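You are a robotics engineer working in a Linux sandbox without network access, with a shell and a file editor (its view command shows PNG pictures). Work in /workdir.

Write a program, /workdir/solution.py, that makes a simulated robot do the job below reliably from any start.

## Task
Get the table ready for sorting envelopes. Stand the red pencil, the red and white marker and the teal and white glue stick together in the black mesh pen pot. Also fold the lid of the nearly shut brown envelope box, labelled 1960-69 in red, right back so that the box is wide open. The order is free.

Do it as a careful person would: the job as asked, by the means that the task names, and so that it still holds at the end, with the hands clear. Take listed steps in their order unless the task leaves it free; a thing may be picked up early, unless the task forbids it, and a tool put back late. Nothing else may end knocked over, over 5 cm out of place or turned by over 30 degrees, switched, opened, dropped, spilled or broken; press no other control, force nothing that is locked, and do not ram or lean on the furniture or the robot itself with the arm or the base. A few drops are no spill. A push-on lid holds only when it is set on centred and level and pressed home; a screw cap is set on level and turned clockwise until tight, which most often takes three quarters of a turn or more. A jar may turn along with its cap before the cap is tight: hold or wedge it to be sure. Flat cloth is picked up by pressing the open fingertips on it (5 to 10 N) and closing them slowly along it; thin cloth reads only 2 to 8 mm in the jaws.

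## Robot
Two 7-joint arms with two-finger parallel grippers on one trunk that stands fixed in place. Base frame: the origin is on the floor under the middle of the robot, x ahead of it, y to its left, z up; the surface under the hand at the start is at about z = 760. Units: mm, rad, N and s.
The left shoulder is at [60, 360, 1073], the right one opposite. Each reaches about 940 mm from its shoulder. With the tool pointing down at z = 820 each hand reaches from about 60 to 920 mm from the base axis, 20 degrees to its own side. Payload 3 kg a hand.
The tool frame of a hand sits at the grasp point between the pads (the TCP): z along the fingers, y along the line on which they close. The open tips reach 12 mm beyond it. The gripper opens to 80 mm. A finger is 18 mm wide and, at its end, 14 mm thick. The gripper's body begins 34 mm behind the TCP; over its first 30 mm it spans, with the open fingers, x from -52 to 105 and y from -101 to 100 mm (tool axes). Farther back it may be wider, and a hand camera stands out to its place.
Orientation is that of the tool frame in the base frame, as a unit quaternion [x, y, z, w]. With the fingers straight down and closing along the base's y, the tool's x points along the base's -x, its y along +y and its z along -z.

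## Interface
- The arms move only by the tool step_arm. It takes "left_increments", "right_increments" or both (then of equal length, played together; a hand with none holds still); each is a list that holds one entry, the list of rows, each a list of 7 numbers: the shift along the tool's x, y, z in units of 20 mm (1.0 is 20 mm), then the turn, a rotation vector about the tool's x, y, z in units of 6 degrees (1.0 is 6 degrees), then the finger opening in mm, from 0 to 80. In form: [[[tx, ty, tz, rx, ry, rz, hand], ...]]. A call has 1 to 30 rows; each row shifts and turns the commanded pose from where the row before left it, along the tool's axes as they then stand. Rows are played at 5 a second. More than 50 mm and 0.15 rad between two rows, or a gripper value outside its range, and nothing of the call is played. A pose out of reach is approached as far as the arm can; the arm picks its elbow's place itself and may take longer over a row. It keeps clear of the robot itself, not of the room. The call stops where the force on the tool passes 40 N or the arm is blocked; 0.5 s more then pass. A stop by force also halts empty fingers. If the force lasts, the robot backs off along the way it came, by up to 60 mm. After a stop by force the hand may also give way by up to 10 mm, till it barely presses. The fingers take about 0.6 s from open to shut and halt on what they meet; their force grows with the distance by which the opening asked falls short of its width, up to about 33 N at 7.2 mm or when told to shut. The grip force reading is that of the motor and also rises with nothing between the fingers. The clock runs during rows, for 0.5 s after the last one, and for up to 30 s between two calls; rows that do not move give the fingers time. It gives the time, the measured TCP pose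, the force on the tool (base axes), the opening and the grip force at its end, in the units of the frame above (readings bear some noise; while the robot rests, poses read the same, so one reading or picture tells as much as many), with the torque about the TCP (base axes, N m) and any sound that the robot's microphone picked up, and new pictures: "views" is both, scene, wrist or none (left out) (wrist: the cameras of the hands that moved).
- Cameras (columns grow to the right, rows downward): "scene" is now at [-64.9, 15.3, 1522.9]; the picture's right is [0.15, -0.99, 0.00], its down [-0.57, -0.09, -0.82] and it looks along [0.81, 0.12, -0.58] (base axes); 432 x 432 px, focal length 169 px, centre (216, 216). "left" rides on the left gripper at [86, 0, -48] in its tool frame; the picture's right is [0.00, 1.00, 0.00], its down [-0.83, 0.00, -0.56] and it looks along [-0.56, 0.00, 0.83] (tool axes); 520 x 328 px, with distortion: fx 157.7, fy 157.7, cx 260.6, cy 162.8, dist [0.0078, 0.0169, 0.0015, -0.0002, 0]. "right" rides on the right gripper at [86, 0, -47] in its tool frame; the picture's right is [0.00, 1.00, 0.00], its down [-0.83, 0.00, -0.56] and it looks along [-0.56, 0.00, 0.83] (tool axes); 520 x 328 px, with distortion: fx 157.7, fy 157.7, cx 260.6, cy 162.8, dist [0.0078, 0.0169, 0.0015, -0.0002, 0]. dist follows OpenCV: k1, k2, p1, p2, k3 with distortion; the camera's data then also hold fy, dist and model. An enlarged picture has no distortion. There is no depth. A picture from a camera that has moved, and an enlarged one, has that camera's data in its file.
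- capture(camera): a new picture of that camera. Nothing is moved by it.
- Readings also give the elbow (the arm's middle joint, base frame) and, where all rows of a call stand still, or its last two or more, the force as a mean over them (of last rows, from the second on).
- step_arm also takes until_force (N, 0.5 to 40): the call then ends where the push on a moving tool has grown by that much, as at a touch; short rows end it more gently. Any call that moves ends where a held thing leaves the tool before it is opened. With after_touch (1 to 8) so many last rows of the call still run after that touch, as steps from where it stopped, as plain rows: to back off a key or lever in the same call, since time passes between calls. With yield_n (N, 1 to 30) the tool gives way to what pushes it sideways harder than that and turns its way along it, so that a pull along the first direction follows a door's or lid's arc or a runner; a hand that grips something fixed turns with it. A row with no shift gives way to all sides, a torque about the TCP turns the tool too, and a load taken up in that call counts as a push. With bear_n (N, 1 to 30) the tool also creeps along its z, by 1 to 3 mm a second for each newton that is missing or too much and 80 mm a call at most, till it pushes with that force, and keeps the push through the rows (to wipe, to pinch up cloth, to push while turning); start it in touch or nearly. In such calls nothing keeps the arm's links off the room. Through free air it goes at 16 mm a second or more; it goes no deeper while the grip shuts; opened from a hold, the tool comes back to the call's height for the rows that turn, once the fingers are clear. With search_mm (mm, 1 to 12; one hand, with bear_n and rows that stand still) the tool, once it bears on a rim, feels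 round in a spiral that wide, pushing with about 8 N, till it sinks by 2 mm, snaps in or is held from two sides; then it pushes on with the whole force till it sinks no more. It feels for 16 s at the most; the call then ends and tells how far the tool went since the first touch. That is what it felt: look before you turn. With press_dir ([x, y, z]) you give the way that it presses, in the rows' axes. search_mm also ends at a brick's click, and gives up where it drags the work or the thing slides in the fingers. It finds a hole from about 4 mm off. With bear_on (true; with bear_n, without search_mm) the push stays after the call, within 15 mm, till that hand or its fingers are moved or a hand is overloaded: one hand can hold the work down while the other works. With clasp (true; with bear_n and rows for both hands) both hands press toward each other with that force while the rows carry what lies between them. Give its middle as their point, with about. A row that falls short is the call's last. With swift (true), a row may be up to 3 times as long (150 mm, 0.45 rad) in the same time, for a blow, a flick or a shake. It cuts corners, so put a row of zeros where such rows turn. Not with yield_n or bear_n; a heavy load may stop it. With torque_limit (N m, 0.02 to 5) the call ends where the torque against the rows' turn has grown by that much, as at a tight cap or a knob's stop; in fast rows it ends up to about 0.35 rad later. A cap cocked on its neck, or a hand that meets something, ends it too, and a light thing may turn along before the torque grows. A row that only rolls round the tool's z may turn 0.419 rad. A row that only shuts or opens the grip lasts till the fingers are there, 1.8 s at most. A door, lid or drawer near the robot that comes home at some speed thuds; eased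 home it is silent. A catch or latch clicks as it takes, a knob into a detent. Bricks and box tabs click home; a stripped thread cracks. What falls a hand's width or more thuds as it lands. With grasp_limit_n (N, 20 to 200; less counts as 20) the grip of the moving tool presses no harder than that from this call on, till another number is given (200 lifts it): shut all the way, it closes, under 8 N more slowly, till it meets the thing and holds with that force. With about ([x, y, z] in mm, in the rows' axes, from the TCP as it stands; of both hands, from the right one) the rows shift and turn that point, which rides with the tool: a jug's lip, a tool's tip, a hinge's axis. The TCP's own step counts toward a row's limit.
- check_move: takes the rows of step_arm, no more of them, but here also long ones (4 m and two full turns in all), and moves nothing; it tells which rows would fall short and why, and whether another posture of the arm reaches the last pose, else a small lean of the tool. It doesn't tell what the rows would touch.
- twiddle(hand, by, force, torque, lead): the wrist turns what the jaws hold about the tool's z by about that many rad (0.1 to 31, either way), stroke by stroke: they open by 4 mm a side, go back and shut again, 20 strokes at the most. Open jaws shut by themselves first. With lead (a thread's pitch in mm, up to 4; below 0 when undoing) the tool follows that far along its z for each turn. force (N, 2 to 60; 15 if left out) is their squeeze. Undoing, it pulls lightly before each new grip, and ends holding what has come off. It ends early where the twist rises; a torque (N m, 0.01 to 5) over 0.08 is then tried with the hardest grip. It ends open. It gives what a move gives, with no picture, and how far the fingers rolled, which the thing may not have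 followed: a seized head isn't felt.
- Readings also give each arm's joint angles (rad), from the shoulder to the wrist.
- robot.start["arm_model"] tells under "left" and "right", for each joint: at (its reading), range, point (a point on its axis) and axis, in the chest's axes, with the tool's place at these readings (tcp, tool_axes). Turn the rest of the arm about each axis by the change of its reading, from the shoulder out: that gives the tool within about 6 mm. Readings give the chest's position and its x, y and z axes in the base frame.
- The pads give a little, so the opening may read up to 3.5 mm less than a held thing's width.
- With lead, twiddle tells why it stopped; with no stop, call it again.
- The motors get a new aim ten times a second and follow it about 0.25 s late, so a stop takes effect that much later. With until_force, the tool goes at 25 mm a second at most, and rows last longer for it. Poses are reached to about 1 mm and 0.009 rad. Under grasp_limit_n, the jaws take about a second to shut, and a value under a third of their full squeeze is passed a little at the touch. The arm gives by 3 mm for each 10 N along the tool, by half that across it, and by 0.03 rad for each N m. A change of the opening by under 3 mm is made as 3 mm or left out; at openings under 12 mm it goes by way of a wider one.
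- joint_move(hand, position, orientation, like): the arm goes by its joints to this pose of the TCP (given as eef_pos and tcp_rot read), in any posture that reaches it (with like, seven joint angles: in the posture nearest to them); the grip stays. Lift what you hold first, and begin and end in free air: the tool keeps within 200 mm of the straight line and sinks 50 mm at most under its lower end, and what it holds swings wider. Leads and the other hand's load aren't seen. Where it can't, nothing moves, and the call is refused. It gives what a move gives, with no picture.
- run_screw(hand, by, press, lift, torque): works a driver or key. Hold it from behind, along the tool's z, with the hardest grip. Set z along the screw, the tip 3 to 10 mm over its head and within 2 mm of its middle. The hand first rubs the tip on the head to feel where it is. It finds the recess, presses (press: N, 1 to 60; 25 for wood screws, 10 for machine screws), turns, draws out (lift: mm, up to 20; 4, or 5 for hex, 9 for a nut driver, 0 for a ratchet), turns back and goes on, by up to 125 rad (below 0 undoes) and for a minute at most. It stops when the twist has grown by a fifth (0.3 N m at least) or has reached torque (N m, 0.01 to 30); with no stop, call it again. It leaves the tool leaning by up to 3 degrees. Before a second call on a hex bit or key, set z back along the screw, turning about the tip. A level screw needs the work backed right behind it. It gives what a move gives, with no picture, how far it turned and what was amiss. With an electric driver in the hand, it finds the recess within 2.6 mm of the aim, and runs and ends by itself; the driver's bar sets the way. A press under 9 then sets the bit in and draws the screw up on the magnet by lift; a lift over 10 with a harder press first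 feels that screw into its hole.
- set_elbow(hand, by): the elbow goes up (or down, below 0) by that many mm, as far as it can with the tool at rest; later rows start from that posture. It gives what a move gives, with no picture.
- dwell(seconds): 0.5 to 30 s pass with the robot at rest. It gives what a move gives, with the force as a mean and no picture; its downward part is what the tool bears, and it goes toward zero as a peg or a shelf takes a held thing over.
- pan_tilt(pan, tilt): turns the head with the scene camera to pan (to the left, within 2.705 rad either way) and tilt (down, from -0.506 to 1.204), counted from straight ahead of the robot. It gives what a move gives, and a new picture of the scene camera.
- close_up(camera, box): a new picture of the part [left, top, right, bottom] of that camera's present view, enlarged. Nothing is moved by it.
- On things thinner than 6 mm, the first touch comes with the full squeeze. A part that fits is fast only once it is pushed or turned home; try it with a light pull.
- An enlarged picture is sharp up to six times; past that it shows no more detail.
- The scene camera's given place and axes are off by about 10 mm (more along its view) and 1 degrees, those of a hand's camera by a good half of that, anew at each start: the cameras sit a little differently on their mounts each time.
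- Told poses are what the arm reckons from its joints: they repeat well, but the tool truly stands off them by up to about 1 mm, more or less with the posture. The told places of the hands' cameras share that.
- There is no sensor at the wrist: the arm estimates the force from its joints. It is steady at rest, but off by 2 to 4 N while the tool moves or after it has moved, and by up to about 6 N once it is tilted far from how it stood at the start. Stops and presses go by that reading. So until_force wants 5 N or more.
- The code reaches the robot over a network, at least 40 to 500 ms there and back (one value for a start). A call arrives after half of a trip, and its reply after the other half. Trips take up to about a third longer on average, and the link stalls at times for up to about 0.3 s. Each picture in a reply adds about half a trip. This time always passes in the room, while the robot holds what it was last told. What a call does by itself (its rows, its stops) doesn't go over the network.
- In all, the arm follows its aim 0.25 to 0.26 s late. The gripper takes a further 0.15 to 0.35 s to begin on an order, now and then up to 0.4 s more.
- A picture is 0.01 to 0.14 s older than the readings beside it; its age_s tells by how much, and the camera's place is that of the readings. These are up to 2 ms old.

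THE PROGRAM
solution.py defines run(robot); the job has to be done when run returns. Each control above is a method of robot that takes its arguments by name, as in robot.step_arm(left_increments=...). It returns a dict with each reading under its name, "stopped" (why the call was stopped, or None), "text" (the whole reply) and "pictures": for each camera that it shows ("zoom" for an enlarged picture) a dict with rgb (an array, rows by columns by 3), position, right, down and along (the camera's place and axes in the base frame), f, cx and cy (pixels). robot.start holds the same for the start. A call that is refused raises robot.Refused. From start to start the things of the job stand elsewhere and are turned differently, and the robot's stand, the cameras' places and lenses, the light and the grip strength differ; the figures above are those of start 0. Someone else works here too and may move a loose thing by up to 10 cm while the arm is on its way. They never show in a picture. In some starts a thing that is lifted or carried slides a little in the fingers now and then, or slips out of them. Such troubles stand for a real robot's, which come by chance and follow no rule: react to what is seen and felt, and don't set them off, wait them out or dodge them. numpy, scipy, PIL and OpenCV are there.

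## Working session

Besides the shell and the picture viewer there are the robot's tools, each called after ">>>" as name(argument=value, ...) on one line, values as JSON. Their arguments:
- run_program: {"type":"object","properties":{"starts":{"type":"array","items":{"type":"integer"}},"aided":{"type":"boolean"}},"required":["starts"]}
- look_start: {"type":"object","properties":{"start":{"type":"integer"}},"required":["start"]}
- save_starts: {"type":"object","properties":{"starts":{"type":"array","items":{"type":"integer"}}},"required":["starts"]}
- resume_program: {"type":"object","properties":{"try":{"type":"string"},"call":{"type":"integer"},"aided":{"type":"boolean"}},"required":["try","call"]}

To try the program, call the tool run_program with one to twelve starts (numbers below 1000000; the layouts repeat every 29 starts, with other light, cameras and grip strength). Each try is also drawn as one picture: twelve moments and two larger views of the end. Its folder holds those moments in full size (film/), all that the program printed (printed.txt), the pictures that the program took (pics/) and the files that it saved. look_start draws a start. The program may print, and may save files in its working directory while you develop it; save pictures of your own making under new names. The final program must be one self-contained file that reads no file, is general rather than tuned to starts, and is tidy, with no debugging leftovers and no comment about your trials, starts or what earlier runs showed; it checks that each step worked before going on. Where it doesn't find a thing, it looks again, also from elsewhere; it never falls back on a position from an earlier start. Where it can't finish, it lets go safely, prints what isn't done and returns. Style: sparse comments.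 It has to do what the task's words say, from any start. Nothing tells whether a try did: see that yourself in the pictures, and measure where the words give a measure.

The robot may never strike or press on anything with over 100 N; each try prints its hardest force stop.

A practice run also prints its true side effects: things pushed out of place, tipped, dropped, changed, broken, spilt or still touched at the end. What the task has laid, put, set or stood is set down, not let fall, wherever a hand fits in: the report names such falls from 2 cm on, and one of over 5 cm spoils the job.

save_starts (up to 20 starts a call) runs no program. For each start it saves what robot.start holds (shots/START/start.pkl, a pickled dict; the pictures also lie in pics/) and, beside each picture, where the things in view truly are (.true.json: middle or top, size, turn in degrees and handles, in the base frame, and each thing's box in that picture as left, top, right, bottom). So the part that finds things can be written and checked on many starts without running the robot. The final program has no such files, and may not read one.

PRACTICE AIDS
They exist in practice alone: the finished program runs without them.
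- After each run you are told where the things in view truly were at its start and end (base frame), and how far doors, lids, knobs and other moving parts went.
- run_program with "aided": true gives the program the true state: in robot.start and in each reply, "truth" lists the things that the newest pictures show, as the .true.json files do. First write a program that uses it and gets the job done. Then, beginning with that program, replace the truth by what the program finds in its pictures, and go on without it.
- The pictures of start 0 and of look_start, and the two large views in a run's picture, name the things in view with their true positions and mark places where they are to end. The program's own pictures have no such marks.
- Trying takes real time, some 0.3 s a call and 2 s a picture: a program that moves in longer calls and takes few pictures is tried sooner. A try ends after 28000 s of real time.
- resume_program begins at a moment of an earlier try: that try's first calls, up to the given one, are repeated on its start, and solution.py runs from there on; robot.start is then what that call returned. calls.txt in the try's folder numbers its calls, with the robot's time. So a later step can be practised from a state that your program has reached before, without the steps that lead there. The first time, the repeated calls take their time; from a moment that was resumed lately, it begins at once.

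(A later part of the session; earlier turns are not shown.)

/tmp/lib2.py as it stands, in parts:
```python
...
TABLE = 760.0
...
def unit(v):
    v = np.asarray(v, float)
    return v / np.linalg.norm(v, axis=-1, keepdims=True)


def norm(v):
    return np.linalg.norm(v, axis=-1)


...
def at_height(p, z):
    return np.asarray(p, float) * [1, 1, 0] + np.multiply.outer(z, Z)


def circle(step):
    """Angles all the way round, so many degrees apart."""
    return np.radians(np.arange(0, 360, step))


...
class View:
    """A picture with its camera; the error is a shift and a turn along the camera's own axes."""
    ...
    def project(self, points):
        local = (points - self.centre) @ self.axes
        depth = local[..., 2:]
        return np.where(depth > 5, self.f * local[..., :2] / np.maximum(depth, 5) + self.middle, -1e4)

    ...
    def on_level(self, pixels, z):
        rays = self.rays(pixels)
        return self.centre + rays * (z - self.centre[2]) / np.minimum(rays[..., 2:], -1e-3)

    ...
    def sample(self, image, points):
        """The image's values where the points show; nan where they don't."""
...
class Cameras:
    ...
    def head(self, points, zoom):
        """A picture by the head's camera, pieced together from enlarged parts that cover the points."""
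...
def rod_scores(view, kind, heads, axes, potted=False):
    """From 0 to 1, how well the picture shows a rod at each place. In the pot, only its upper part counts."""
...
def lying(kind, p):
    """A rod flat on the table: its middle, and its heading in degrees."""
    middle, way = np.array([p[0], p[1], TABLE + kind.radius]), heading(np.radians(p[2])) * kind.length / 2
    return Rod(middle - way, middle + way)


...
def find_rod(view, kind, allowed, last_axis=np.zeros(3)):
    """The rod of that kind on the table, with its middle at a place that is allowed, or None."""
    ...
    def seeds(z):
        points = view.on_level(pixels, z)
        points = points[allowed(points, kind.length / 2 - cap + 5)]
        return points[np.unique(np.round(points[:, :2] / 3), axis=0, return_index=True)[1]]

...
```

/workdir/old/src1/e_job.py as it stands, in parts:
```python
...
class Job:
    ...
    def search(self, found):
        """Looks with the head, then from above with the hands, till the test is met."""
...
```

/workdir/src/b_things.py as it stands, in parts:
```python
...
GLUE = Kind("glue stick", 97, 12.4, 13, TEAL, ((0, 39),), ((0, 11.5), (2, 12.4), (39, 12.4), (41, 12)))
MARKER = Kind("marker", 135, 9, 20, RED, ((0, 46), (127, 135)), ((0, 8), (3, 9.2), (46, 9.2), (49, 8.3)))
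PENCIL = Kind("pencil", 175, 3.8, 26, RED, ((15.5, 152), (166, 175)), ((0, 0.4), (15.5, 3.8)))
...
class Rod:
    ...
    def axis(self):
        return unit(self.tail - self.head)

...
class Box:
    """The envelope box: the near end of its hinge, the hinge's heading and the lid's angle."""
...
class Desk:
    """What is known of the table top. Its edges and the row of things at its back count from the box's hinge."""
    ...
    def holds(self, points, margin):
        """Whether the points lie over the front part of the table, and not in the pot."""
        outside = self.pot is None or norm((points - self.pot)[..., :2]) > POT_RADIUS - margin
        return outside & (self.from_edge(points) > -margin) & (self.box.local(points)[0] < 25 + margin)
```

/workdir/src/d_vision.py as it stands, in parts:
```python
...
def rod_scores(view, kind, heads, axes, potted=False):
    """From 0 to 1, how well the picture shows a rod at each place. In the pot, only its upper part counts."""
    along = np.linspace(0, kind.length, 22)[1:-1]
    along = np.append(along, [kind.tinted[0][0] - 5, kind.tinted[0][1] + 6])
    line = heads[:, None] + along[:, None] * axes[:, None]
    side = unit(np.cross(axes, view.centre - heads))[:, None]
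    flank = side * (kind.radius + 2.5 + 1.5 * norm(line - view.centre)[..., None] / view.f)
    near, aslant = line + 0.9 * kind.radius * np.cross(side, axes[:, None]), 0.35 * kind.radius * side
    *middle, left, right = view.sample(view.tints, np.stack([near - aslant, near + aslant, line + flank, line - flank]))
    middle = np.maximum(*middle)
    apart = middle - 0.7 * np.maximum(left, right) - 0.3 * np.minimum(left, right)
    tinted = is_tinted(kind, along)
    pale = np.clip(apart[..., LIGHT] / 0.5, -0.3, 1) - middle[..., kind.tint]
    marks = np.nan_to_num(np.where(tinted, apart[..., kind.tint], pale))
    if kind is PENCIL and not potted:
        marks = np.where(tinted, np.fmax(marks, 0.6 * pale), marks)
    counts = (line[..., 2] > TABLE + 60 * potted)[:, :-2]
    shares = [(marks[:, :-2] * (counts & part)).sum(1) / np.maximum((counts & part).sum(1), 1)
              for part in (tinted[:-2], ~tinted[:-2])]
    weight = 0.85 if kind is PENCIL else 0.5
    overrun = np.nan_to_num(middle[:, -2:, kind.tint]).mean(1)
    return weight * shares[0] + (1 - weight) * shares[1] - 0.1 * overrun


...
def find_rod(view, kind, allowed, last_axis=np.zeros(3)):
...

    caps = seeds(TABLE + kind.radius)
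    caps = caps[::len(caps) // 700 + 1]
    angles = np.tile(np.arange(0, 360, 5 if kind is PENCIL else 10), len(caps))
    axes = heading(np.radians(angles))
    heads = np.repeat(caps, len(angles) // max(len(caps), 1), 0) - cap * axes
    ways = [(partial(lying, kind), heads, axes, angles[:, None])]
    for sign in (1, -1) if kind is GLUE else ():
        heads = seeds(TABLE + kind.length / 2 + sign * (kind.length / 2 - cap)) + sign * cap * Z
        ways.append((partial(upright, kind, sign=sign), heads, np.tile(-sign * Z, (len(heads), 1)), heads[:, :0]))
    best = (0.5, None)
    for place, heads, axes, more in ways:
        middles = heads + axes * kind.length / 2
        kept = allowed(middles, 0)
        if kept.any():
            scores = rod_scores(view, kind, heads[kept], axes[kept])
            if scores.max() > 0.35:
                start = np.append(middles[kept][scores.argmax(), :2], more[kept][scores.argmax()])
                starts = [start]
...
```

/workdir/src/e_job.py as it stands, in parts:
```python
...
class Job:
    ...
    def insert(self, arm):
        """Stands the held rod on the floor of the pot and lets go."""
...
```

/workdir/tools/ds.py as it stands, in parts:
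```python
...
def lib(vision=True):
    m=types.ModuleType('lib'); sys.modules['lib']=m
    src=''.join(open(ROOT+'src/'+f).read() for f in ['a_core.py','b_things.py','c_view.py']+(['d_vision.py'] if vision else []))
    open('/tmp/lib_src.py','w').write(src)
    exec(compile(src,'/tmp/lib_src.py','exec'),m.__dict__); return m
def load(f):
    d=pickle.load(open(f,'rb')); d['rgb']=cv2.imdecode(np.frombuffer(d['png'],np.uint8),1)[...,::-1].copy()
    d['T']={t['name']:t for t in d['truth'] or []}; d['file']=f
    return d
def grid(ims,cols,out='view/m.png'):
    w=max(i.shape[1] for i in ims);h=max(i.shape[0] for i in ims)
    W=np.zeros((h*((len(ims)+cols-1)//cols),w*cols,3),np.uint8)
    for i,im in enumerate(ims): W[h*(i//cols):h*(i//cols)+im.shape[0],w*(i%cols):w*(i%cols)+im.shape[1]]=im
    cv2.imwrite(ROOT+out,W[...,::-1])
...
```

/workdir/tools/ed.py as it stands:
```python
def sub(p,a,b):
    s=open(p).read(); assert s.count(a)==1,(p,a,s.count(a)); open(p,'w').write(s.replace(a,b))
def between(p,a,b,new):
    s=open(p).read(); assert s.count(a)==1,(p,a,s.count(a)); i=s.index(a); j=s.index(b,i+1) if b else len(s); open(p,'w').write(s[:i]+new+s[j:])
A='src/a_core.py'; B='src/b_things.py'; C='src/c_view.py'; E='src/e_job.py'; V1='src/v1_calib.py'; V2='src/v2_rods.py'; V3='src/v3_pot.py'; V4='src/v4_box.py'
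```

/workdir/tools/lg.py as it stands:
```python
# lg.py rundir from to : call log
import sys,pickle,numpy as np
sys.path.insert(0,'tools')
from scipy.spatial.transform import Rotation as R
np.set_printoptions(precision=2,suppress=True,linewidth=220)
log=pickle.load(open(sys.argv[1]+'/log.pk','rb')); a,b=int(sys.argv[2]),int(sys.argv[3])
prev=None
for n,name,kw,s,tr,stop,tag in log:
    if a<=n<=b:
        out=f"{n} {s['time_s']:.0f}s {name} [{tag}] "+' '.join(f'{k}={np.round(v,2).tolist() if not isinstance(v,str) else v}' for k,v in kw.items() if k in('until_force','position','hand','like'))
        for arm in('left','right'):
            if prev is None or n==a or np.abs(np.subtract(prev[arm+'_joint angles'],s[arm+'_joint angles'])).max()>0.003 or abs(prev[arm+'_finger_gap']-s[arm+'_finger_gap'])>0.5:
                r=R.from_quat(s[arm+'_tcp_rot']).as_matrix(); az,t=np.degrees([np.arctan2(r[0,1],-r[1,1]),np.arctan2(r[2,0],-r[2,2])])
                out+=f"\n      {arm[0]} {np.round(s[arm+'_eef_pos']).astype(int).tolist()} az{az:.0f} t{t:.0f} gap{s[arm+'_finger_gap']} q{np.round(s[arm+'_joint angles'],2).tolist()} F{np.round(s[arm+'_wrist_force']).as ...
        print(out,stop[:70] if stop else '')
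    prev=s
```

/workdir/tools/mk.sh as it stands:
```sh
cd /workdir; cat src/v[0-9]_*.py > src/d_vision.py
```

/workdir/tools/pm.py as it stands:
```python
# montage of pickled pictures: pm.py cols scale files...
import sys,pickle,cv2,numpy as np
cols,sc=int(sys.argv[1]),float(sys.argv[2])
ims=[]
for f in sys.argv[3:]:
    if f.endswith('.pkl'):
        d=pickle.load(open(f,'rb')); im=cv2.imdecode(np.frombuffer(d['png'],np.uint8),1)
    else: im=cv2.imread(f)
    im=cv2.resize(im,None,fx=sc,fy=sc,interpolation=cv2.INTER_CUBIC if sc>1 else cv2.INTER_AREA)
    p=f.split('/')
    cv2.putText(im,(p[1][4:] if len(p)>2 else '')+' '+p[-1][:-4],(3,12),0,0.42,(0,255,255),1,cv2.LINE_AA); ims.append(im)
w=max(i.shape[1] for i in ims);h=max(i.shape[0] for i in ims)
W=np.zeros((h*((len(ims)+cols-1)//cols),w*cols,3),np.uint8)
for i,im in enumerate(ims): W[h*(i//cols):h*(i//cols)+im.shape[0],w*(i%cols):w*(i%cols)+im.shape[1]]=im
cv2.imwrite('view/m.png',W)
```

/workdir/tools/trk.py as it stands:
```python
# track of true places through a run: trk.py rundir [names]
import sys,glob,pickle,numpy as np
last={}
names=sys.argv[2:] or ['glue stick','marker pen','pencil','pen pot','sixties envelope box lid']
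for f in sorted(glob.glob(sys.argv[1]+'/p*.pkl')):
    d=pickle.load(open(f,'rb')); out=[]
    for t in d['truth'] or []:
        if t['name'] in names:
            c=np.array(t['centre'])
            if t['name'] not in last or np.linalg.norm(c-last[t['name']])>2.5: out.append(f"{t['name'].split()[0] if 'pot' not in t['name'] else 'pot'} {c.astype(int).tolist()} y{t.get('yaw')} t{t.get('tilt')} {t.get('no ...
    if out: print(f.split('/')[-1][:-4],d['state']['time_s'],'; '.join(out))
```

```bash
cd /workdir; cat > tools/tloc.py <<'E'
# note_rods replay: tloc.py files
import sys,time; sys.path.insert(0,'tools')
from ds import *
np.set_printoptions(precision=1,suppress=True,linewidth=200)
L=lib()
K={'glue':(L.GLUE,'glue stick'),'marker':(L.MARKER,'marker pen'),'pencil':(L.PENCIL,'pencil')}
for f in sys.argv[1:]:
    d=load(f); v=L.View(d,d['err'][d['cam']]); c=np.array(d['T'][K[f[:-4].split('-')[-1]][1]]['centre'])
    for kind,name in K.values():
        r=L.find_rod(v,kind,lambda p,m:L.norm((p-c)[:,:2])<260+m); t=d['T'].get(name,{})
        print(f[5:],name,r and (r.middle,r.axis,'%.2f'%L.rod_scores(v,kind,r.head[None],r.axis[None])[0]),'true',t.get('centre'),t.get('yaw'))
E
python tools/tloc.py runs/021_start68/p129* runs/021_start68/p139* runs/021_start44/p201* runs/021_start44/p205* runs/021_start44/p206*; python tools/lg.py runs/021_start68 205 224 | grep -v '^ *l ' | cut -c1-170; python tools/pm.py 4 0.9 runs/021_start68/p129* runs/021_start68/p177* runs/021_start68/p207* runs/021_start68/p211* runs/021_start44/p20[156]*
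```

```text
021_start68/p129_left_z_locate-marker.pkl glue stick None true [552.0, -226.0, 812.0] -152.0
021_start68/p129_left_z_locate-marker.pkl marker pen None true [346.0, -19.0, 769.0] 140.0
021_start68/p129_left_z_locate-marker.pkl pencil (array([571.9,  51.2, 763.8]), array([-0.7, -0.8,  0. ]), '0.95') true [569.0, 49.0, 764.0] 49.0
021_start68/p139_left_z_locate-marker.pkl glue stick None true [552.0, -226.0, 812.0] -152.0
021_start68/p139_left_z_locate-marker.pkl marker pen None true [346.0, -19.0, 769.0] 140.0
021_start68/p139_left_z_locate-marker.pkl pencil (array([571.6,  51.4, 763.8]), array([-0.7, -0.8,  0. ]), '0.96') true [569.0, 49.0, 764.0] 49.0
021_start44/p201_right_z_locate-glue.pkl glue stick (array([ 454.8, -188. ,  772.4]), array([-0.4,  0.9,  0. ]), '0.51') true [461.0, -200.0, 808.0] -46.0
021_start44/p201_right_z_locate-glue.pkl marker pen (array([340.7, -73.5, 769. ]), array([-0.9, -0.3,  0. ]), '0.73') true [341.0, -74.0, 769.0] 19.0
021_start44/p201_right_z_locate-glue.pkl pencil None true [388.0, 159.0, 764.0] -85.0
021_start44/p205_right_z_lookagain-glue.pkl glue stick None true [461.0, -200.0, 808.0] -46.0
021_start44/p205_right_z_lookagain-glue.pkl marker pen None true [341.0, -74.0, 769.0] 19.0
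021_start44/p205_right_z_lookagain-glue.pkl pencil None true [388.0, 159.0, 764.0] -85.0
021_start44/p206_right_z_lookagain-glue.pkl glue stick None true [461.0, -200.0, 808.0] -46.0
021_start44/p206_right_z_lookagain-glue.pkl marker pen (array([340. , -72.7, 769. ]), array([-0.9, -0.3,  0. ]), '0.99') true [341.0, -74.0, 769.0] 19.0
021_start44/p206_right_z_lookagain-glue.pkl pencil None true [388.0, 159.0, 764.0] -85.0
205 383s close_up [checkhold] 
      r [440, -151, 872] az-75 t-0 gap16.0 q[0.45, 0.05, 0.05, 2.62, 0.0, 0.47, -1.34] F[0, -1, 0] 
206 386s step_arm [comeover] 
      r [542, -263, 991] az-75 t-46 gap16.0 q[0.2, 0.1, -0.26, 2.23, 0.82, 1.27, -2.34] F[0, -1, 2] 
207 386s close_up [insert]  
208 391s step_arm [insert] until_force=6.0
      r [542, -263, 919] az-75 t-46 gap16.0 q[0.27, 0.24, -0.32, 2.24, 0.92, 1.19, -2.48] F[2, -1, 2] stopped in row 17 (right hand): the force on the tool changed by as 
209 392s step_arm [insert] 
      r [541, -263, 991] az-75 t-46 gap16.0 q[0.27, 0.09, -0.33, 2.23, 0.83, 1.27, -2.34] F[1, 1, 1] 
210 394s step_arm [comeover] 
      r [575, -254, 991] az-75 t-46 gap16.0 q[0.27, 0.19, -0.31, 2.11, 0.86, 1.3, -2.31] F[1, -2, 3] 
211 394s close_up [insert]  
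212 396s step_arm [insert] until_force=6.0
      r [575, -254, 955] az-75 t-46 gap16.0 q[0.26, 0.25, -0.3, 2.13, 0.89, 1.25, -2.38] F[0, 0, 0] 
213 400s step_arm [insert] until_force=6.0
      r [574, -253, 943] az-75 t-46 gap16.0 q[0.26, 0.27, -0.3, 2.13, 0.9, 1.24, -2.4] F[0, -1, 1] 
214 401s step_arm [insert] 
      r [574, -254, 991] az-75 t-46 gap16.0 q[0.25, 0.19, -0.3, 2.11, 0.85, 1.3, -2.33] F[-1, 1, 1] 
215 403s step_arm [comeover] 
      r [545, -276, 991] az-75 t-46 gap16.0 q[0.22, 0.11, -0.31, 2.21, 0.82, 1.3, -2.35] F[0, 0, 0] 
216 403s close_up [insert]  
217 408s step_arm [insert] until_force=6.0
      r [544, -276, 909] az-75 t-46 gap16.0 q[0.26, 0.28, -0.33, 2.22, 0.92, 1.21, -2.5] F[-2, -1, -1] stopped in row 18 (right hand): the force on the tool changed by as
218 409s step_arm [insert] 
      r [544, -275, 990] az-75 t-46 gap16.0 q[0.25, 0.11, -0.34, 2.21, 0.82, 1.3, -2.35] F[0, -2, 0] 
219 411s step_arm [comeover] 
      r [579, -267, 992] az-75 t-46 gap16.0 q[0.24, 0.2, -0.31, 2.09, 0.84, 1.32, -2.34] F[0, 0, 1] 
220 411s close_up [insert]  
221 414s step_arm [insert] until_force=6.0
      r [578, -266, 954] az-75 t-46 gap16.0 q[0.23, 0.26, -0.3, 2.11, 0.88, 1.27, -2.39] F[0, 0, 2] 
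222 417s step_arm [insert] until_force=6.0
      r [578, -267, 943] az-75 t-46 gap16.0 q[0.22, 0.28, -0.29, 2.11, 0.89, 1.26, -2.4] F[0, 2, 2] 
223 418s step_arm [insert] 
      r [578, -267, 990] az-75 t-46 gap16.0 q[0.22, 0.2, -0.3, 2.1, 0.84, 1.31, -2.33] F[1, 0, 0] 
224 418s close_up [checkhold]  
```

View /workdir/view/m.png

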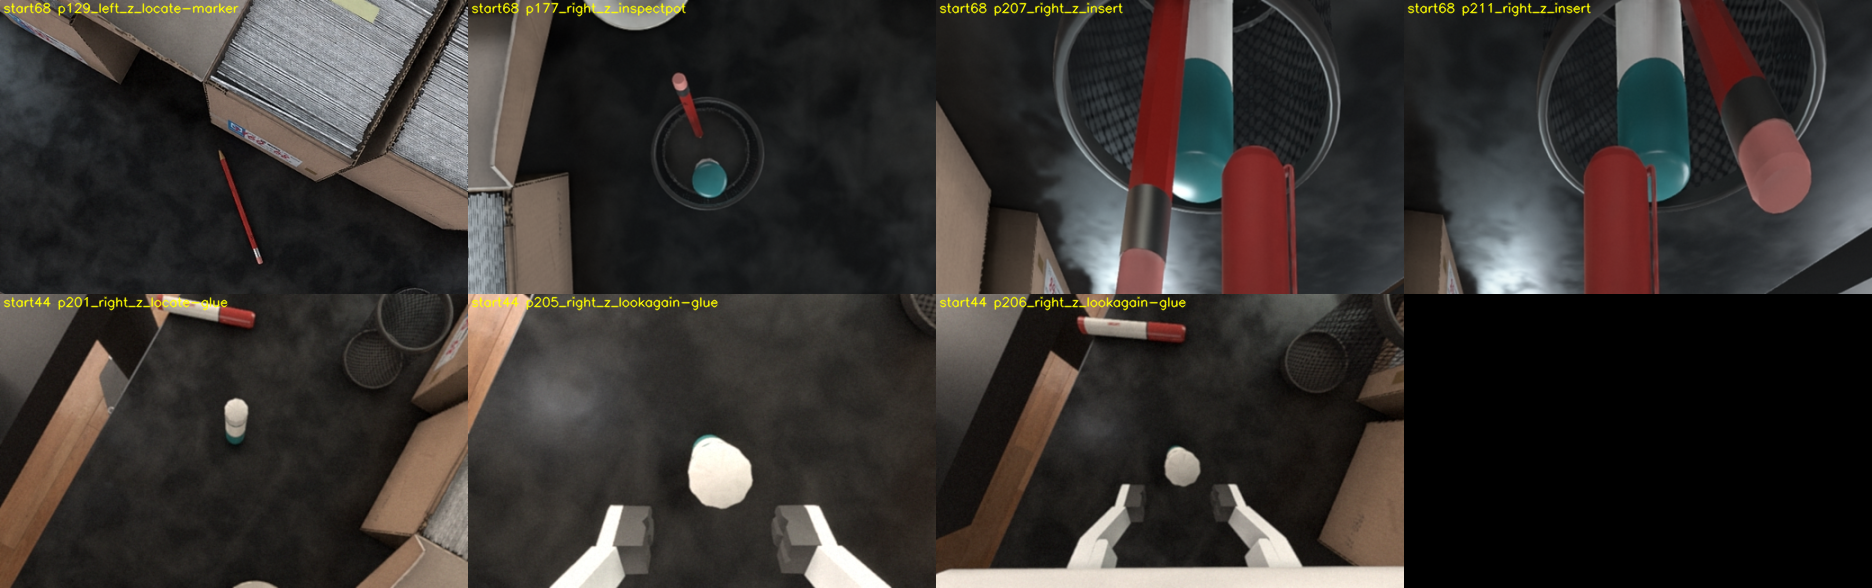

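```bash
cd /workdir; cat > tools/tloc.py <<'E'
# note_rods replay over locate pictures: wrong or missed rods
import sys,time,re; sys.path.insert(0,'tools')
from ds import *
np.set_printoptions(precision=1,suppress=True,linewidth=200)
L=lib()
K={'glue':(L.GLUE,'glue stick'),'marker':(L.MARKER,'marker pen'),'pencil':(L.PENCIL,'pencil')}
S={k:[] for k in K}
for run in sys.argv[1:]:
    if not os.path.exists(run+'/log.pk'): continue
    T={t['name']:t for t in pickle.load(open(run+'/log.pk','rb'))[0][4]}
    desk=L.Desk(); lid=T['sixties envelope box lid']['pivot']; desk.pot=L.at_height(T['pen pot']['centre'],760)
    opened=min([int(re.search(r'/p(\d+)',f)[1]) for f in glob.glob(run+'/p*checklid*')]+[999])
    for f in sorted(glob.glob(run+'/p*_locate-*')):
        d=load(f); v=L.View(d,d['err'][d['cam']]); desk.box=L.Box(lid[0]-196,lid[1],0,180 if int(re.search(r'/p(\d+)',f)[1])>opened else 18.2)
        spot=v.on_level(v.size[None]/2,760)[0]; T.update(d['T'])
        for k,(kind,name) in K.items():
            c=np.array(T[name]['centre'])
            if L.norm((c-desk.pot)[:2])<40: continue
            r=L.find_rod(v,kind,lambda p,m:desk.holds(p,m)&(L.norm((p-spot)[:,:2])<260+m))
            sc=r and L.rod_scores(v,kind,r.head[None],r.axis[None])[0]
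            if r and L.norm(r.middle-c)<8: S[k].append(sc)
            elif r or k in f[-12:]: print(f[5:],name,r and (r.middle,r.axis,'%.2f'%sc),'true',c,T[name].get('tilt'),flush=True)
for k,a in S.items(): print(k,len(a),np.percentile(a,[0,2,10,50]).round(2).tolist())
E
python tools/tloc.py runs/021_start68 runs/021_start39 runs/021_start44
```

```text
021_start68/p048_left_z_locate-glue.pkl marker pen (array([638.9, 108.1, 769. ]), array([0.9, 0.5, 0. ]), '0.53') true [346. -19. 769.] 0
021_start68/p129_left_z_locate-marker.pkl marker pen (array([636.5, 113.8, 769. ]), array([0.8, 0.6, 0. ]), '0.62') true [346. -19. 769.] 0
021_start68/p139_left_z_locate-marker.pkl marker pen (array([636.3, 113.8, 769. ]), array([0.8, 0.6, 0. ]), '0.61') true [346. -19. 769.] 0
021_start68/p147_right_z_locate-pencil.pkl marker pen (array([634.3, 110. , 769. ]), array([0.8, 0.6, 0. ]), '0.57') true [346. -19. 769.] 0
021_start68/p182_left_z_locate-marker.pkl marker pen None true [346. -19. 769.] 0
021_start39/p076_left_z_locate-glue.pkl marker pen (array([633. , 110.9, 769. ]), array([0.8, 0.6, 0. ]), '0.54') true [346. -19. 769.] 0
021_start39/p131_left_z_locate-marker.pkl marker pen (array([633.7, 113.6, 769. ]), array([0.8, 0.6, 0. ]), '0.63') true [346. -19. 769.] 0
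021_start39/p141_left_z_locate-marker.pkl marker pen (array([633.9, 113.7, 769. ]), array([0.8, 0.6, 0. ]), '0.62') true [346. -19. 769.] 0
021_start39/p149_right_z_locate-pencil.pkl marker pen (array([632.5, 110.6, 769. ]), array([0.8, 0.6, 0. ]), '0.58') true [346. -19. 769.] 0
021_start44/p048_left_z_locate-glue.pkl marker pen (array([374.8, 237.3, 769. ]), array([-0.2,  1. ,  0. ]), '0.52') true [341. -74. 769.] 0
021_start44/p201_right_z_locate-glue.pkl glue stick (array([ 454.8, -188. ,  772.4]), array([-0.4,  0.9,  0. ]), '0.51') true [ 461. -200.  808.] 180
glue 11 [0.9, 0.9, 0.92, 0.95]
marker 12 [0.73, 0.76, 0.87, 0.91]
pencil 15 [0.61, 0.67, 0.83, 0.95]
```

```bash
cd /workdir; python - <<'E'
import sys; sys.path.insert(0,'tools')
from ds import *
L=lib(); ims=[]
for f,m,a in (('runs/021_start68/p129_left_z_locate-marker.pkl',[636.5,113.8],37),('runs/021_start68/p048_left_z_locate-glue.pkl',[638.9,108.1],30),('runs/021_start44/p048_left_z_locate-glue.pkl',[374.8,237.3],101),('runs/021_start68/p182_left_z_locate-marker.pkl',[346,-19],140)):
    d=load(f); v=L.View(d,d['err'][d['cam']]); r=L.lying(L.MARKER,[*m,a]); im=cv2.resize(v.rgb,None,fx=1.6,fy=1.6)
    p=(v.project(np.array([r.head,r.tail]))*1.6).astype(int); cv2.circle(im,tuple(p[0].tolist()),6,(0,255,0)); cv2.circle(im,tuple(p[1].tolist()),3,(0,255,0)); ims.append(im); print(v.centre)
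grid(ims,2)
print(d['T']['sixties envelope box lid'])
E
```

```text
[ 549.10049459   53.78491013 1156.99239726]
[ 477.26849221  169.27474875 1157.56817492]
[ 395.10872875  260.22070159 1152.60186467]
[ 544.91241529   55.88170747 1157.78485656]
{'name': 'sixties envelope box lid', 'centre': [839.0, 253.0, 894.0], 'handles': [[849.0, 330.0, 932.0]], 'moves': 'turns', 'axis': [-1.0, 0.0, 0.0], 'pivot': [849.0, 143.0, 883.0], 'now': 180.1, 'shut_open': [0.0, 178.0]}
```

View /workdir/view/m.png

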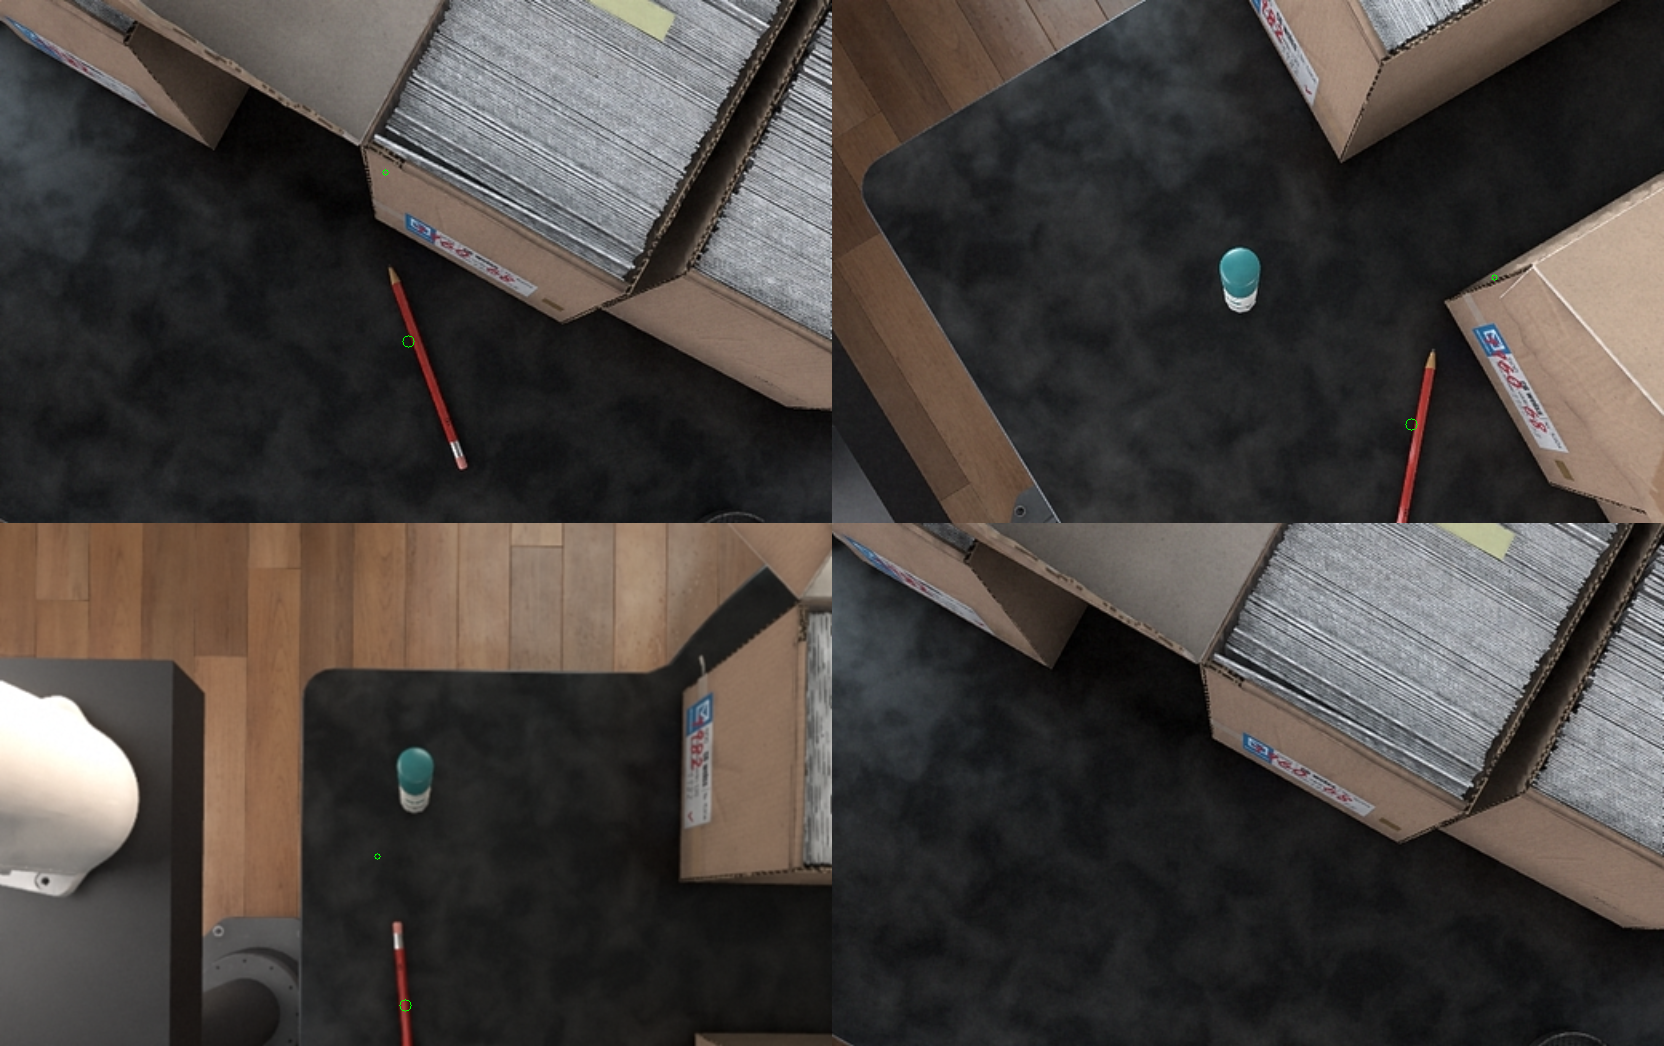

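```bash
cd /workdir; cat > tools/tshare.py <<'E'
# shares and fit residue of true and false finds of the thick rods
import sys,time,re; sys.path.insert(0,'tools')
import ds; from ds import *
np.set_printoptions(precision=2,suppress=True,linewidth=200)
L=types.ModuleType('lib'); sys.modules['lib']=L
src=''.join(open('src/'+f).read() for f in ['a_core.py','b_things.py','c_view.py','d_vision.py'])
src=src.replace("    weight = 0.85 if","    global SH; SH=shares\n    weight = 0.85 if").replace("best = (0.5, None)","best = (0.3, None)")
exec(compile(src,'x','exec'),L.__dict__)
K={'glue':(L.GLUE,'glue stick'),'marker':(L.MARKER,'marker pen'),'pencil':(L.PENCIL,'pencil')}
out=[]
for run in sys.argv[2:]:
    if not os.path.exists(run+'/log.pk'): continue
    T={t['name']:t for t in pickle.load(open(run+'/log.pk','rb'))[0][4]}
    if 'pen pot' not in T: continue
    desk=L.Desk(); lid=T['sixties envelope box lid']['pivot']; desk.pot=L.at_height(T['pen pot']['centre'],760); desk.box=L.Box(lid[0]-196,lid[1],0,18.2)
    for f in sorted(glob.glob(run+'/p*_lo[co][ak]*')):
        d=load(f); v=L.View(d,d['err'][d['cam']]); T.update(d['T'])
        for k,(kind,name) in K.items():
            if name not in T: continue
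            c=np.array(T[name]['centre']); jobs=[]
            if k in f[-12:] and name in d['T']: jobs.append((True,lambda p,m:L.norm((p-c)[:,:2])<30+m))
            if 'locate' in f: jobs.append((False,lambda p,m:desk.holds(p,m)&(L.norm((p-c)[:,:2])>100-m)))
            for want,al in jobs:
                r=L.find_rod(v,kind,al)
                if r:
                    sc=L.rod_scores(v,kind,r.head[None],r.axis[None])[0]
                    out.append((f,k,want,L.norm(r.middle-c),sc,L.SH[0][0],L.SH[1][0]))
                elif want: out.append((f,k,want,999,0,0,0))
pickle.dump(out,open(sys.argv[1],'wb'))
E
export OMP_NUM_THREADS=1 OPENBLAS_NUM_THREADS=1; (timeout 560 python tools/tshare.py sh1.pk runs/017* runs/018* runs/021* & timeout 560 python tools/tshare.py sh2.pk runs/019* runs/020* ; wait); python - <<'E'
import pickle,numpy as np
o=pickle.load(open('sh1.pk','rb'))+pickle.load(open('sh2.pk','rb'))
for k in ('glue','marker','pencil'):
    t=[x for x in o if x[1]==k and x[2] and x[3]<10]; f=[x for x in o if x[1]==k and x[3]>=10]
    a=np.array([x[4:] for x in t]); print(k,len(t),np.percentile(a,[0,1,5,50],axis=0).T.round(2).tolist())
    for x in sorted(t,key=lambda x:min(x[5:]) if k!='pencil' else x[4])[:5]: print('   low',x[0][5:],np.round(x[3:],2))
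    for x in sorted(f,key=lambda x:-x[4])[:10]: print('   false',x[0][5:],x[2],np.round(x[3:],2))
    print('   missed',[x[0][5:] for x in f if x[2]])
E
```

```text
glue 387 [[0.57, 0.65, 0.82, 0.92], [0.7, 0.81, 0.88, 0.97], [0.16, 0.36, 0.8, 0.96]]
   low 021_start73/p056_left_z_lookagain-glue.pkl [5.85 0.57 0.98 0.16]
   low 020_start44/p056_left_z_lookagain-glue.pkl [7.82 0.57 0.96 0.17]
   low 021_start44/p056_left_z_lookagain-glue.pkl [9.71 0.62 0.95 0.3 ]
   low 019_start44/p056_left_z_lookagain-glue.pkl [7.76 0.64 0.96 0.32]
   low 017_start27/p056_left_z_lookagain-glue.pkl [5.54 0.65 0.93 0.37]
   false 017_start24/p168_left_z_locate-pencil.pkl False [3.9142e+02 5.6000e-01 1.4000e-01 9.7000e-01]
   false 017_start22/p134_right_z_locate-pencil.pkl False [5.4818e+02 5.4000e-01 8.0000e-02 1.0000e+00]
   false 021_start39/p149_right_z_locate-pencil.pkl False [3.2466e+02 5.3000e-01 7.0000e-02 1.0000e+00]
   false 020_start58/p051_left_z_locate-glue.pkl False [1.4737e+02 5.3000e-01 7.0000e-02 9.8000e-01]
   false 021_start68/p048_left_z_locate-glue.pkl False [2.204e+02 5.200e-01 4.000e-02 1.000e+00]
   false 018_start8/p046_right_z_locate-glue.pkl False [2.1911e+02 5.2000e-01 4.0000e-02 1.0000e+00]
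   false 020_start45/p048_left_z_locate-glue.pkl False [1.8996e+02 5.2000e-01 3.0000e-02 1.0000e+00]
   false 021_start44/p201_right_z_locate-glue.pkl True [38.08  0.51  0.24  0.79]
   false 020_start54/p048_left_z_locate-glue.pkl False [2.6462e+02 5.1000e-01 3.0000e-02 1.0000e+00]
   false 021_start44/p083_left_z_locate-glue.pkl False [2.148e+02 5.100e-01 2.000e-02 1.000e+00]
   missed ['017_start28/p095_right_z_locate-glue.pkl', '017_start28/p100_left_z_locate-glue.pkl', '017_start28/p103_left_z_locate-glue.pkl', '017_start28/p134_right_z_locate-glue.pkl', '017_start28/p139_left_z_locate-glue.pkl', '017_start28/p142_left_z_locate-glue.pkl', '017_start28/p367_right_z_locate-glue.pkl', '017_start28/p372_left_z_locate-glue.pkl', '017_start28/p375_left_z_locate-glue.pkl', '017_start28/p406_right_z_locate-glue.pkl', '017_start28/p411_left_z_locate-glue.pkl', '017_start28/p414_left_z_locate-glue.pkl', '021_start44/p201_right_z_locate-glue.pkl', '021_start44/p205_right_z_lookagain-glue.pkl', '021_start44/p206_right_z_lookagain-glue.pkl']
marker 316 [[0.46, 0.74, 0.89, 0.99], [0.25, 0.57, 0.8, 0.98], [0.17, 0.77, 0.99, 1.0]]
   low 017_start11/p102_left_z_locate-marker.pkl [1.78 0.46 0.76 0.17]
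   low 017_start13/p108_right_z_lookagain-marker.pkl [2.03 0.62 0.25 1.  ]
   low 020_start53/p126_right_z_lookagain-marker.pkl [1.96 0.72 0.45 1.  ]
   low 020_start53/p127_right_z_lookagain-marker.pkl [2.05 0.74 0.47 1.  ]
   low 017_start22/p103_right_z_locate-marker.pkl [0.85 0.77 0.54 1.  ]
   false 020_start52/p101_left_z_locate-marker.pkl False [133.29   0.71   0.95   0.58]
   false 021_start39/p131_left_z_locate-marker.pkl False [316.83   0.63   0.86   0.5 ]
   false 021_start39/p141_left_z_locate-marker.pkl False [317.04   0.62   0.86   0.48]
   false 017_start28/p380_right_z_locate-glue.pkl False [141.45   0.62   0.88   0.46]
   false 017_start28/p134_right_z_locate-glue.pkl False [140.82   0.62   0.88   0.46]
   false 017_start28/p419_right_z_locate-glue.pkl False [140.87   0.62   0.88   0.46]
   false 021_start68/p129_left_z_locate-marker.pkl False [319.37   0.62   0.87   0.46]
   false 021_start68/p139_left_z_locate-marker.pkl False [319.21   0.61   0.87   0.46]
   false 017_start28/p400_right_z_locate-glue.pkl False [176.27   0.61   0.88   0.45]
   false 017_start28/p361_right_z_locate-glue.pkl False [176.58   0.61   0.88   0.45]
   missed ['021_start39/p131_left_z_locate-marker.pkl', '021_start39/p141_left_z_locate-marker.pkl', '021_start68/p129_left_z_locate-marker.pkl', '021_start68/p139_left_z_locate-marker.pkl', '021_start68/p182_left_z_locate-marker.pkl', '020_start54/p108_right_z_lookagain-marker.pkl', '020_start54/p109_right_z_lookagain-marker.pkl', '020_start58/p105_left_z_locate-marker.pkl']
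pencil 348 [[0.78, 0.81, 0.89, 0.95], [0.82, 0.85, 0.91, 0.95], [0.34, 0.5, 0.77, 1.0]]
   low 018_start8/p139_right_z_lookagain-pencil.pkl [1.29 0.78 0.86 0.34]
   low 017_start28/p330_left_z_lookagain-pencil.pkl [4.67 0.8  0.85 0.5 ]
   low 017_start22/p142_right_z_lookagain-pencil.pkl [3.   0.8  0.86 0.5 ]
   low 017_start12/p143_left_z_lookagain-pencil.pkl [4.78 0.8  0.86 0.5 ]
   low 019_start41/p307_right_z_lookagain-pencil.pkl [1.85 0.82 0.86 0.57]
   false 020_start55/p128_right_z_locate-marker.pkl False [267.99   0.49   0.41   0.95]
   false 020_start57/p185_right_z_locate-marker.pkl False [96.69  0.48  0.46  0.61]
   false 021_start15/p099_right_z_locate-glue.pkl False [224.86   0.47   0.46   0.53]
   false 021_start73/p080_right_z_locate-glue.pkl False [226.03   0.46   0.46   0.47]
   false 021_start67/p097_right_z_locate-glue.pkl False [191.19   0.46   0.37   0.95]
   false 017_start27/p103_right_z_locate-marker.pkl False [128.96   0.45   0.44   0.5 ]
   false 021_start39/p182_right_z_locate-pencil.pkl False [170.95   0.44   0.43   0.5 ]
   false 017_start26/p098_right_z_locate-marker.pkl False [125.32   0.44   0.45   0.41]
   false 020_start56/p105_right_z_locate-marker.pkl False [130.9    0.44   0.42   0.52]
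   false 018_start19/p105_right_z_locate-marker.pkl False [140.9    0.44   0.43   0.49]
   missed []
```

```bash
cd /workdir; python - <<'E'
import sys,re; sys.path.insert(0,'tools')
from ed import *
sub(V2,'''    near, aslant = line + 0.9 * kind.radius * np.cross(side, axes[:, None]), 0.35 * kind.radius * side
    *middle, left, right = view.sample(view.tints, np.stack([near - aslant, near + aslant, line + flank, line - flank]))
    middle = np.maximum(*middle)
''','''    across = (-0.65, -0.22, 0.22, 0.65) if kind is MARKER else (-0.35, 0.35)  # a pencil is too thin to fill these
    strips = line + kind.radius * (0.9 * np.cross(side, axes[:, None]) + np.multiply.outer(across, side))
    *middle, left, right = view.sample(view.tints, np.stack([*strips, line + flank, line - flank]))
    middle = np.sort(middle, 0)[1]
''')
sub(V2,"    weight = 0.85 if kind is PENCIL else 0.5\n","    weight = {GLUE: 0.75, MARKER: 0.5, PENCIL: 0.85}[kind]\n")
sub(V2,'''        heads = seeds(TABLE + kind.length / 2 + sign * (kind.length / 2 - cap)) + sign * cap * Z
''','''        heads = seeds(TABLE + kind.length / 2 + sign * (kind.length / 2 - cap)) + sign * cap * Z
        heads = np.vstack([heads, heads + kind.radius * unit(at_height(heads - view.centre, 0))])
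''')
sub(V2,"best = (0.5, None)","best = (0.55, None)")
E
sh tools/mk.sh; sed -i 's/    weight = 0.85 if/    weight = {GLUE/g; s/best = (0.5, None)/best = (0.55, None)/' tools/tshare.py
cat > tools/shrep.py <<'E'
import pickle,numpy as np
np.set_printoptions(suppress=True)
o=pickle.load(open('sh1.pk','rb'))+pickle.load(open('sh2.pk','rb'))
for k in ('glue','marker','pencil'):
    t=[x for x in o if x[1]==k and x[2] and x[3]<10]; f=[x for x in o if x[1]==k and x[3]>=10]
    a=np.array([x[4:] for x in t]); print(k,len(t),np.percentile(a,[0,1,5,50],axis=0).T.round(2).tolist())
    for x in sorted(t,key=lambda x:x[4])[:6]: print('   low',x[0][5:],np.round(x[3:],2))
    for x in sorted(f,key=lambda x:-x[4])[:6]: print('   false',x[0][5:],x[2],np.round(x[3:],2))
    print('   missed',[x[0][5:] for x in f if x[2] and '017_start28' not in x[0]])
E
export OMP_NUM_THREADS=1 OPENBLAS_NUM_THREADS=1; time (timeout 570 python tools/tshare.py sh1.pk runs/017* runs/018* runs/021* & timeout 570 python tools/tshare.py sh2.pk runs/019* runs/020* ; wait); python tools/shrep.py
```

```text
glue 386 [[0.67, 0.77, 0.83, 0.93], [0.61, 0.8, 0.88, 0.98], [0.16, 0.36, 0.8, 0.96]]
   low 021_start44/p205_right_z_lookagain-glue.pkl [2.01 0.67 0.61 0.99]
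   low 020_start44/p207_left_z_lookagain-glue.pkl [0.72 0.71 0.7  0.96]
   low 020_start44/p209_left_z_lookagain-glue.pkl [0.89 0.72 0.71 0.95]
   low 020_start44/p056_left_z_lookagain-glue.pkl [7.82 0.76 0.96 0.17]
   low 021_start73/p056_left_z_lookagain-glue.pkl [5.88 0.77 0.98 0.16]
   low 020_start44/p211_left_z_lookagain-glue.pkl [0.81 0.78 0.76 0.96]
   false 021_start69/p049_right_z_locate-glue.pkl True [36.21  0.87  1.    0.47]
   false 019_start40/p046_right_z_locate-glue.pkl True [36.39  0.84  0.99  0.4 ]
   false 020_start47/p048_left_z_locate-glue.pkl True [37.45  0.84  0.94  0.53]
   false 021_start67/p172_right_z_locate-marker.pkl False [104.46   0.63   0.85   0.18]
   false 017_start24/p168_left_z_locate-pencil.pkl False [391.42   0.35   0.14   0.97]
   false 017_start7/p048_left_z_locate-glue.pkl False [275.65   0.33   0.18   0.78]
   missed ['021_start44/p206_right_z_lookagain-glue.pkl', '021_start69/p049_right_z_locate-glue.pkl', '019_start40/p046_right_z_locate-glue.pkl', '020_start47/p048_left_z_locate-glue.pkl']
marker 316 [[0.47, 0.71, 0.88, 0.99], [0.25, 0.5, 0.78, 0.98], [0.17, 0.72, 1.0, 1.0]]
   low 017_start11/p102_left_z_locate-marker.pkl [1.78 0.47 0.76 0.17]
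   low 017_start13/p108_right_z_lookagain-marker.pkl [2.03 0.62 0.25 1.  ]
   low 020_start53/p127_right_z_lookagain-marker.pkl [2.05 0.7  0.45 0.95]
   low 020_start53/p126_right_z_lookagain-marker.pkl [1.96 0.71 0.46 0.95]
   low 017_start22/p103_right_z_locate-marker.pkl [0.9  0.72 0.43 1.  ]
   low 019_start41/p132_left_z_lookagain-marker.pkl [1.36 0.77 0.88 0.66]
   false 017_start28/p400_right_z_locate-glue.pkl False [177.2    0.61   0.83   0.47]
   false 017_start28/p361_right_z_locate-glue.pkl False [174.98   0.6    0.81   0.45]
   false 017_start28/p380_right_z_locate-glue.pkl False [141.45   0.6    0.85   0.4 ]
   false 017_start28/p419_right_z_locate-glue.pkl False [142.97   0.58   0.86   0.37]
   false 017_start28/p391_right_z_locate-glue.pkl False [165.74   0.55   0.84   0.35]
   false 017_start28/p352_right_z_locate-glue.pkl False [164.43   0.54   0.87   0.29]
   missed ['021_start39/p131_left_z_locate-marker.pkl', '021_start39/p141_left_z_locate-marker.pkl', '021_start68/p129_left_z_locate-marker.pkl', '021_start68/p139_left_z_locate-marker.pkl', '021_start68/p182_left_z_locate-marker.pkl', '020_start54/p108_right_z_lookagain-marker.pkl', '020_start54/p109_right_z_lookagain-marker.pkl', '020_start58/p105_left_z_locate-marker.pkl']
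pencil 348 [[0.78, 0.81, 0.89, 0.95], [0.82, 0.85, 0.91, 0.95], [0.34, 0.5, 0.77, 1.0]]
   low 018_start8/p139_right_z_lookagain-pencil.pkl [1.29 0.78 0.86 0.34]
   low 017_start28/p330_left_z_lookagain-pencil.pkl [4.67 0.8  0.85 0.5 ]
   low 017_start22/p142_right_z_lookagain-pencil.pkl [3.   0.8  0.86 0.5 ]
   low 017_start12/p143_left_z_lookagain-pencil.pkl [4.78 0.8  0.86 0.5 ]
   low 019_start41/p307_right_z_lookagain-pencil.pkl [1.85 0.82 0.86 0.57]
   low 020_start54/p168_left_z_lookagain-pencil.pkl [6.89 0.83 0.9  0.43]
   false 020_start55/p128_right_z_locate-marker.pkl False [267.99   0.49   0.41   0.95]
   false 020_start57/p185_right_z_locate-marker.pkl False [96.69  0.48  0.46  0.61]
   false 021_start15/p099_right_z_locate-glue.pkl False [224.86   0.47   0.46   0.53]
   false 021_start73/p080_right_z_locate-glue.pkl False [226.03   0.46   0.46   0.47]
   false 021_start67/p097_right_z_locate-glue.pkl False [191.19   0.46   0.37   0.95]
   false 017_start27/p103_right_z_locate-marker.pkl False [128.96   0.45   0.44   0.5 ]
   missed []
real	2m31.020s
user	4m18.825s
sys	0m10.771s
```

```bash
cd /workdir; python - <<'E'
import sys,re; sys.path.insert(0,'tools')
from ed import *
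sub(V2,'''    weight = {GLUE: 0.75, MARKER: 0.5, PENCIL: 0.85}[kind]
''','''    weight = 0.85 if kind is PENCIL else 0.5
''')
sub(V2,'''    return weight * shares[0] + (1 - weight) * shares[1] - 0.1 * overrun
''','''    return np.minimum(weight * shares[0] + (1 - weight) * shares[1], shares[0] + 0.35) - 0.1 * overrun
''')
E
sh tools/mk.sh; sed -i 's/    weight = {GLUE/    weight = 0.85 if/g' tools/tshare.py
python tools/pm.py 4 0.9 runs/017_start28/p400* runs/017_start28/p380* runs/020_start54/p10[89]* runs/020_start58/p105* runs/017_start11/p102* runs/017_start13/p108* runs/020_start52/p101*; python tools/trk.py runs/020_start54 'marker pen';  python tools/trk.py runs/020_start58 'marker pen'
export OMP_NUM_THREADS=1 OPENBLAS_NUM_THREADS=1; time (timeout 570 python tools/tshare.py sh1.pk runs/017* runs/018* runs/021* & timeout 570 python tools/tshare.py sh2.pk runs/019* runs/020* ; wait); python tools/shrep.py | head -14
```

```text
p000_left_ 0.0 marker [617, -65, 769] y-94.0 t0 
p108_right_z_lookagain-marker 184.7 marker [628, -136, 769] y-92.0 t0 
p128_right_z_locate-marker 221.8 marker [617, -134, 769] y-113.0 t0 
p142_right_z_checkhold 245.4 marker [576, -118, 846] y151.0 t44 
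p144_right_z_insert 248.5 marker [461, -76, 942] y-114.0 t90 
p155_right_z_inspectpot 265.0 marker [462, -74, 831] y153.0 t90 
p000_left_ 0.0 marker [446, -26, 769] y79.0 t0 
p127_right_z_checkhold 268.1 marker [407, -138, 834] y-179.0 t43 
p129_right_z_insert 272.5 marker [431, -256, 944] y-141.0 t88 
p140_right_z_inspectpot 296.0 marker [433, -255, 831] y-176.0 t90 
glue 390 [[0.39, 0.64, 0.81, 0.92], [0.05, 0.75, 0.88, 0.97], [0.16, 0.37, 0.8, 0.96]]
   low 021_start44/p206_right_z_lookagain-glue.pkl [2.04 0.39 0.05 1.  ]
   low 021_start73/p056_left_z_lookagain-glue.pkl [5.85 0.57 0.98 0.16]
   low 020_start44/p056_left_z_lookagain-glue.pkl [7.82 0.57 0.96 0.17]
   low 021_start44/p056_left_z_lookagain-glue.pkl [9.71 0.62 0.95 0.3 ]
   low 019_start44/p056_left_z_lookagain-glue.pkl [7.74 0.64 0.96 0.32]
   low 017_start27/p056_left_z_lookagain-glue.pkl [5.54 0.65 0.93 0.37]
   false 020_start57/p067_right_z_locate-glue.pkl False [203.43   0.53   0.18   0.91]
   false 020_start57/p111_right_z_locate-glue.pkl False [185.56   0.5    0.15   0.95]
   false 017_start24/p168_left_z_locate-pencil.pkl False [391.42   0.49   0.14   0.97]
   false 020_start57/p089_right_z_locate-glue.pkl False [192.38   0.49   0.14   0.99]
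   false 017_start7/p048_left_z_locate-glue.pkl False [275.65   0.48   0.18   0.78]
   false 020_start57/p133_right_z_locate-glue.pkl False [181.92   0.48   0.13   0.84]
   missed []
real	2m24.386s
user	4m3.706s
sys	0m10.551s
```

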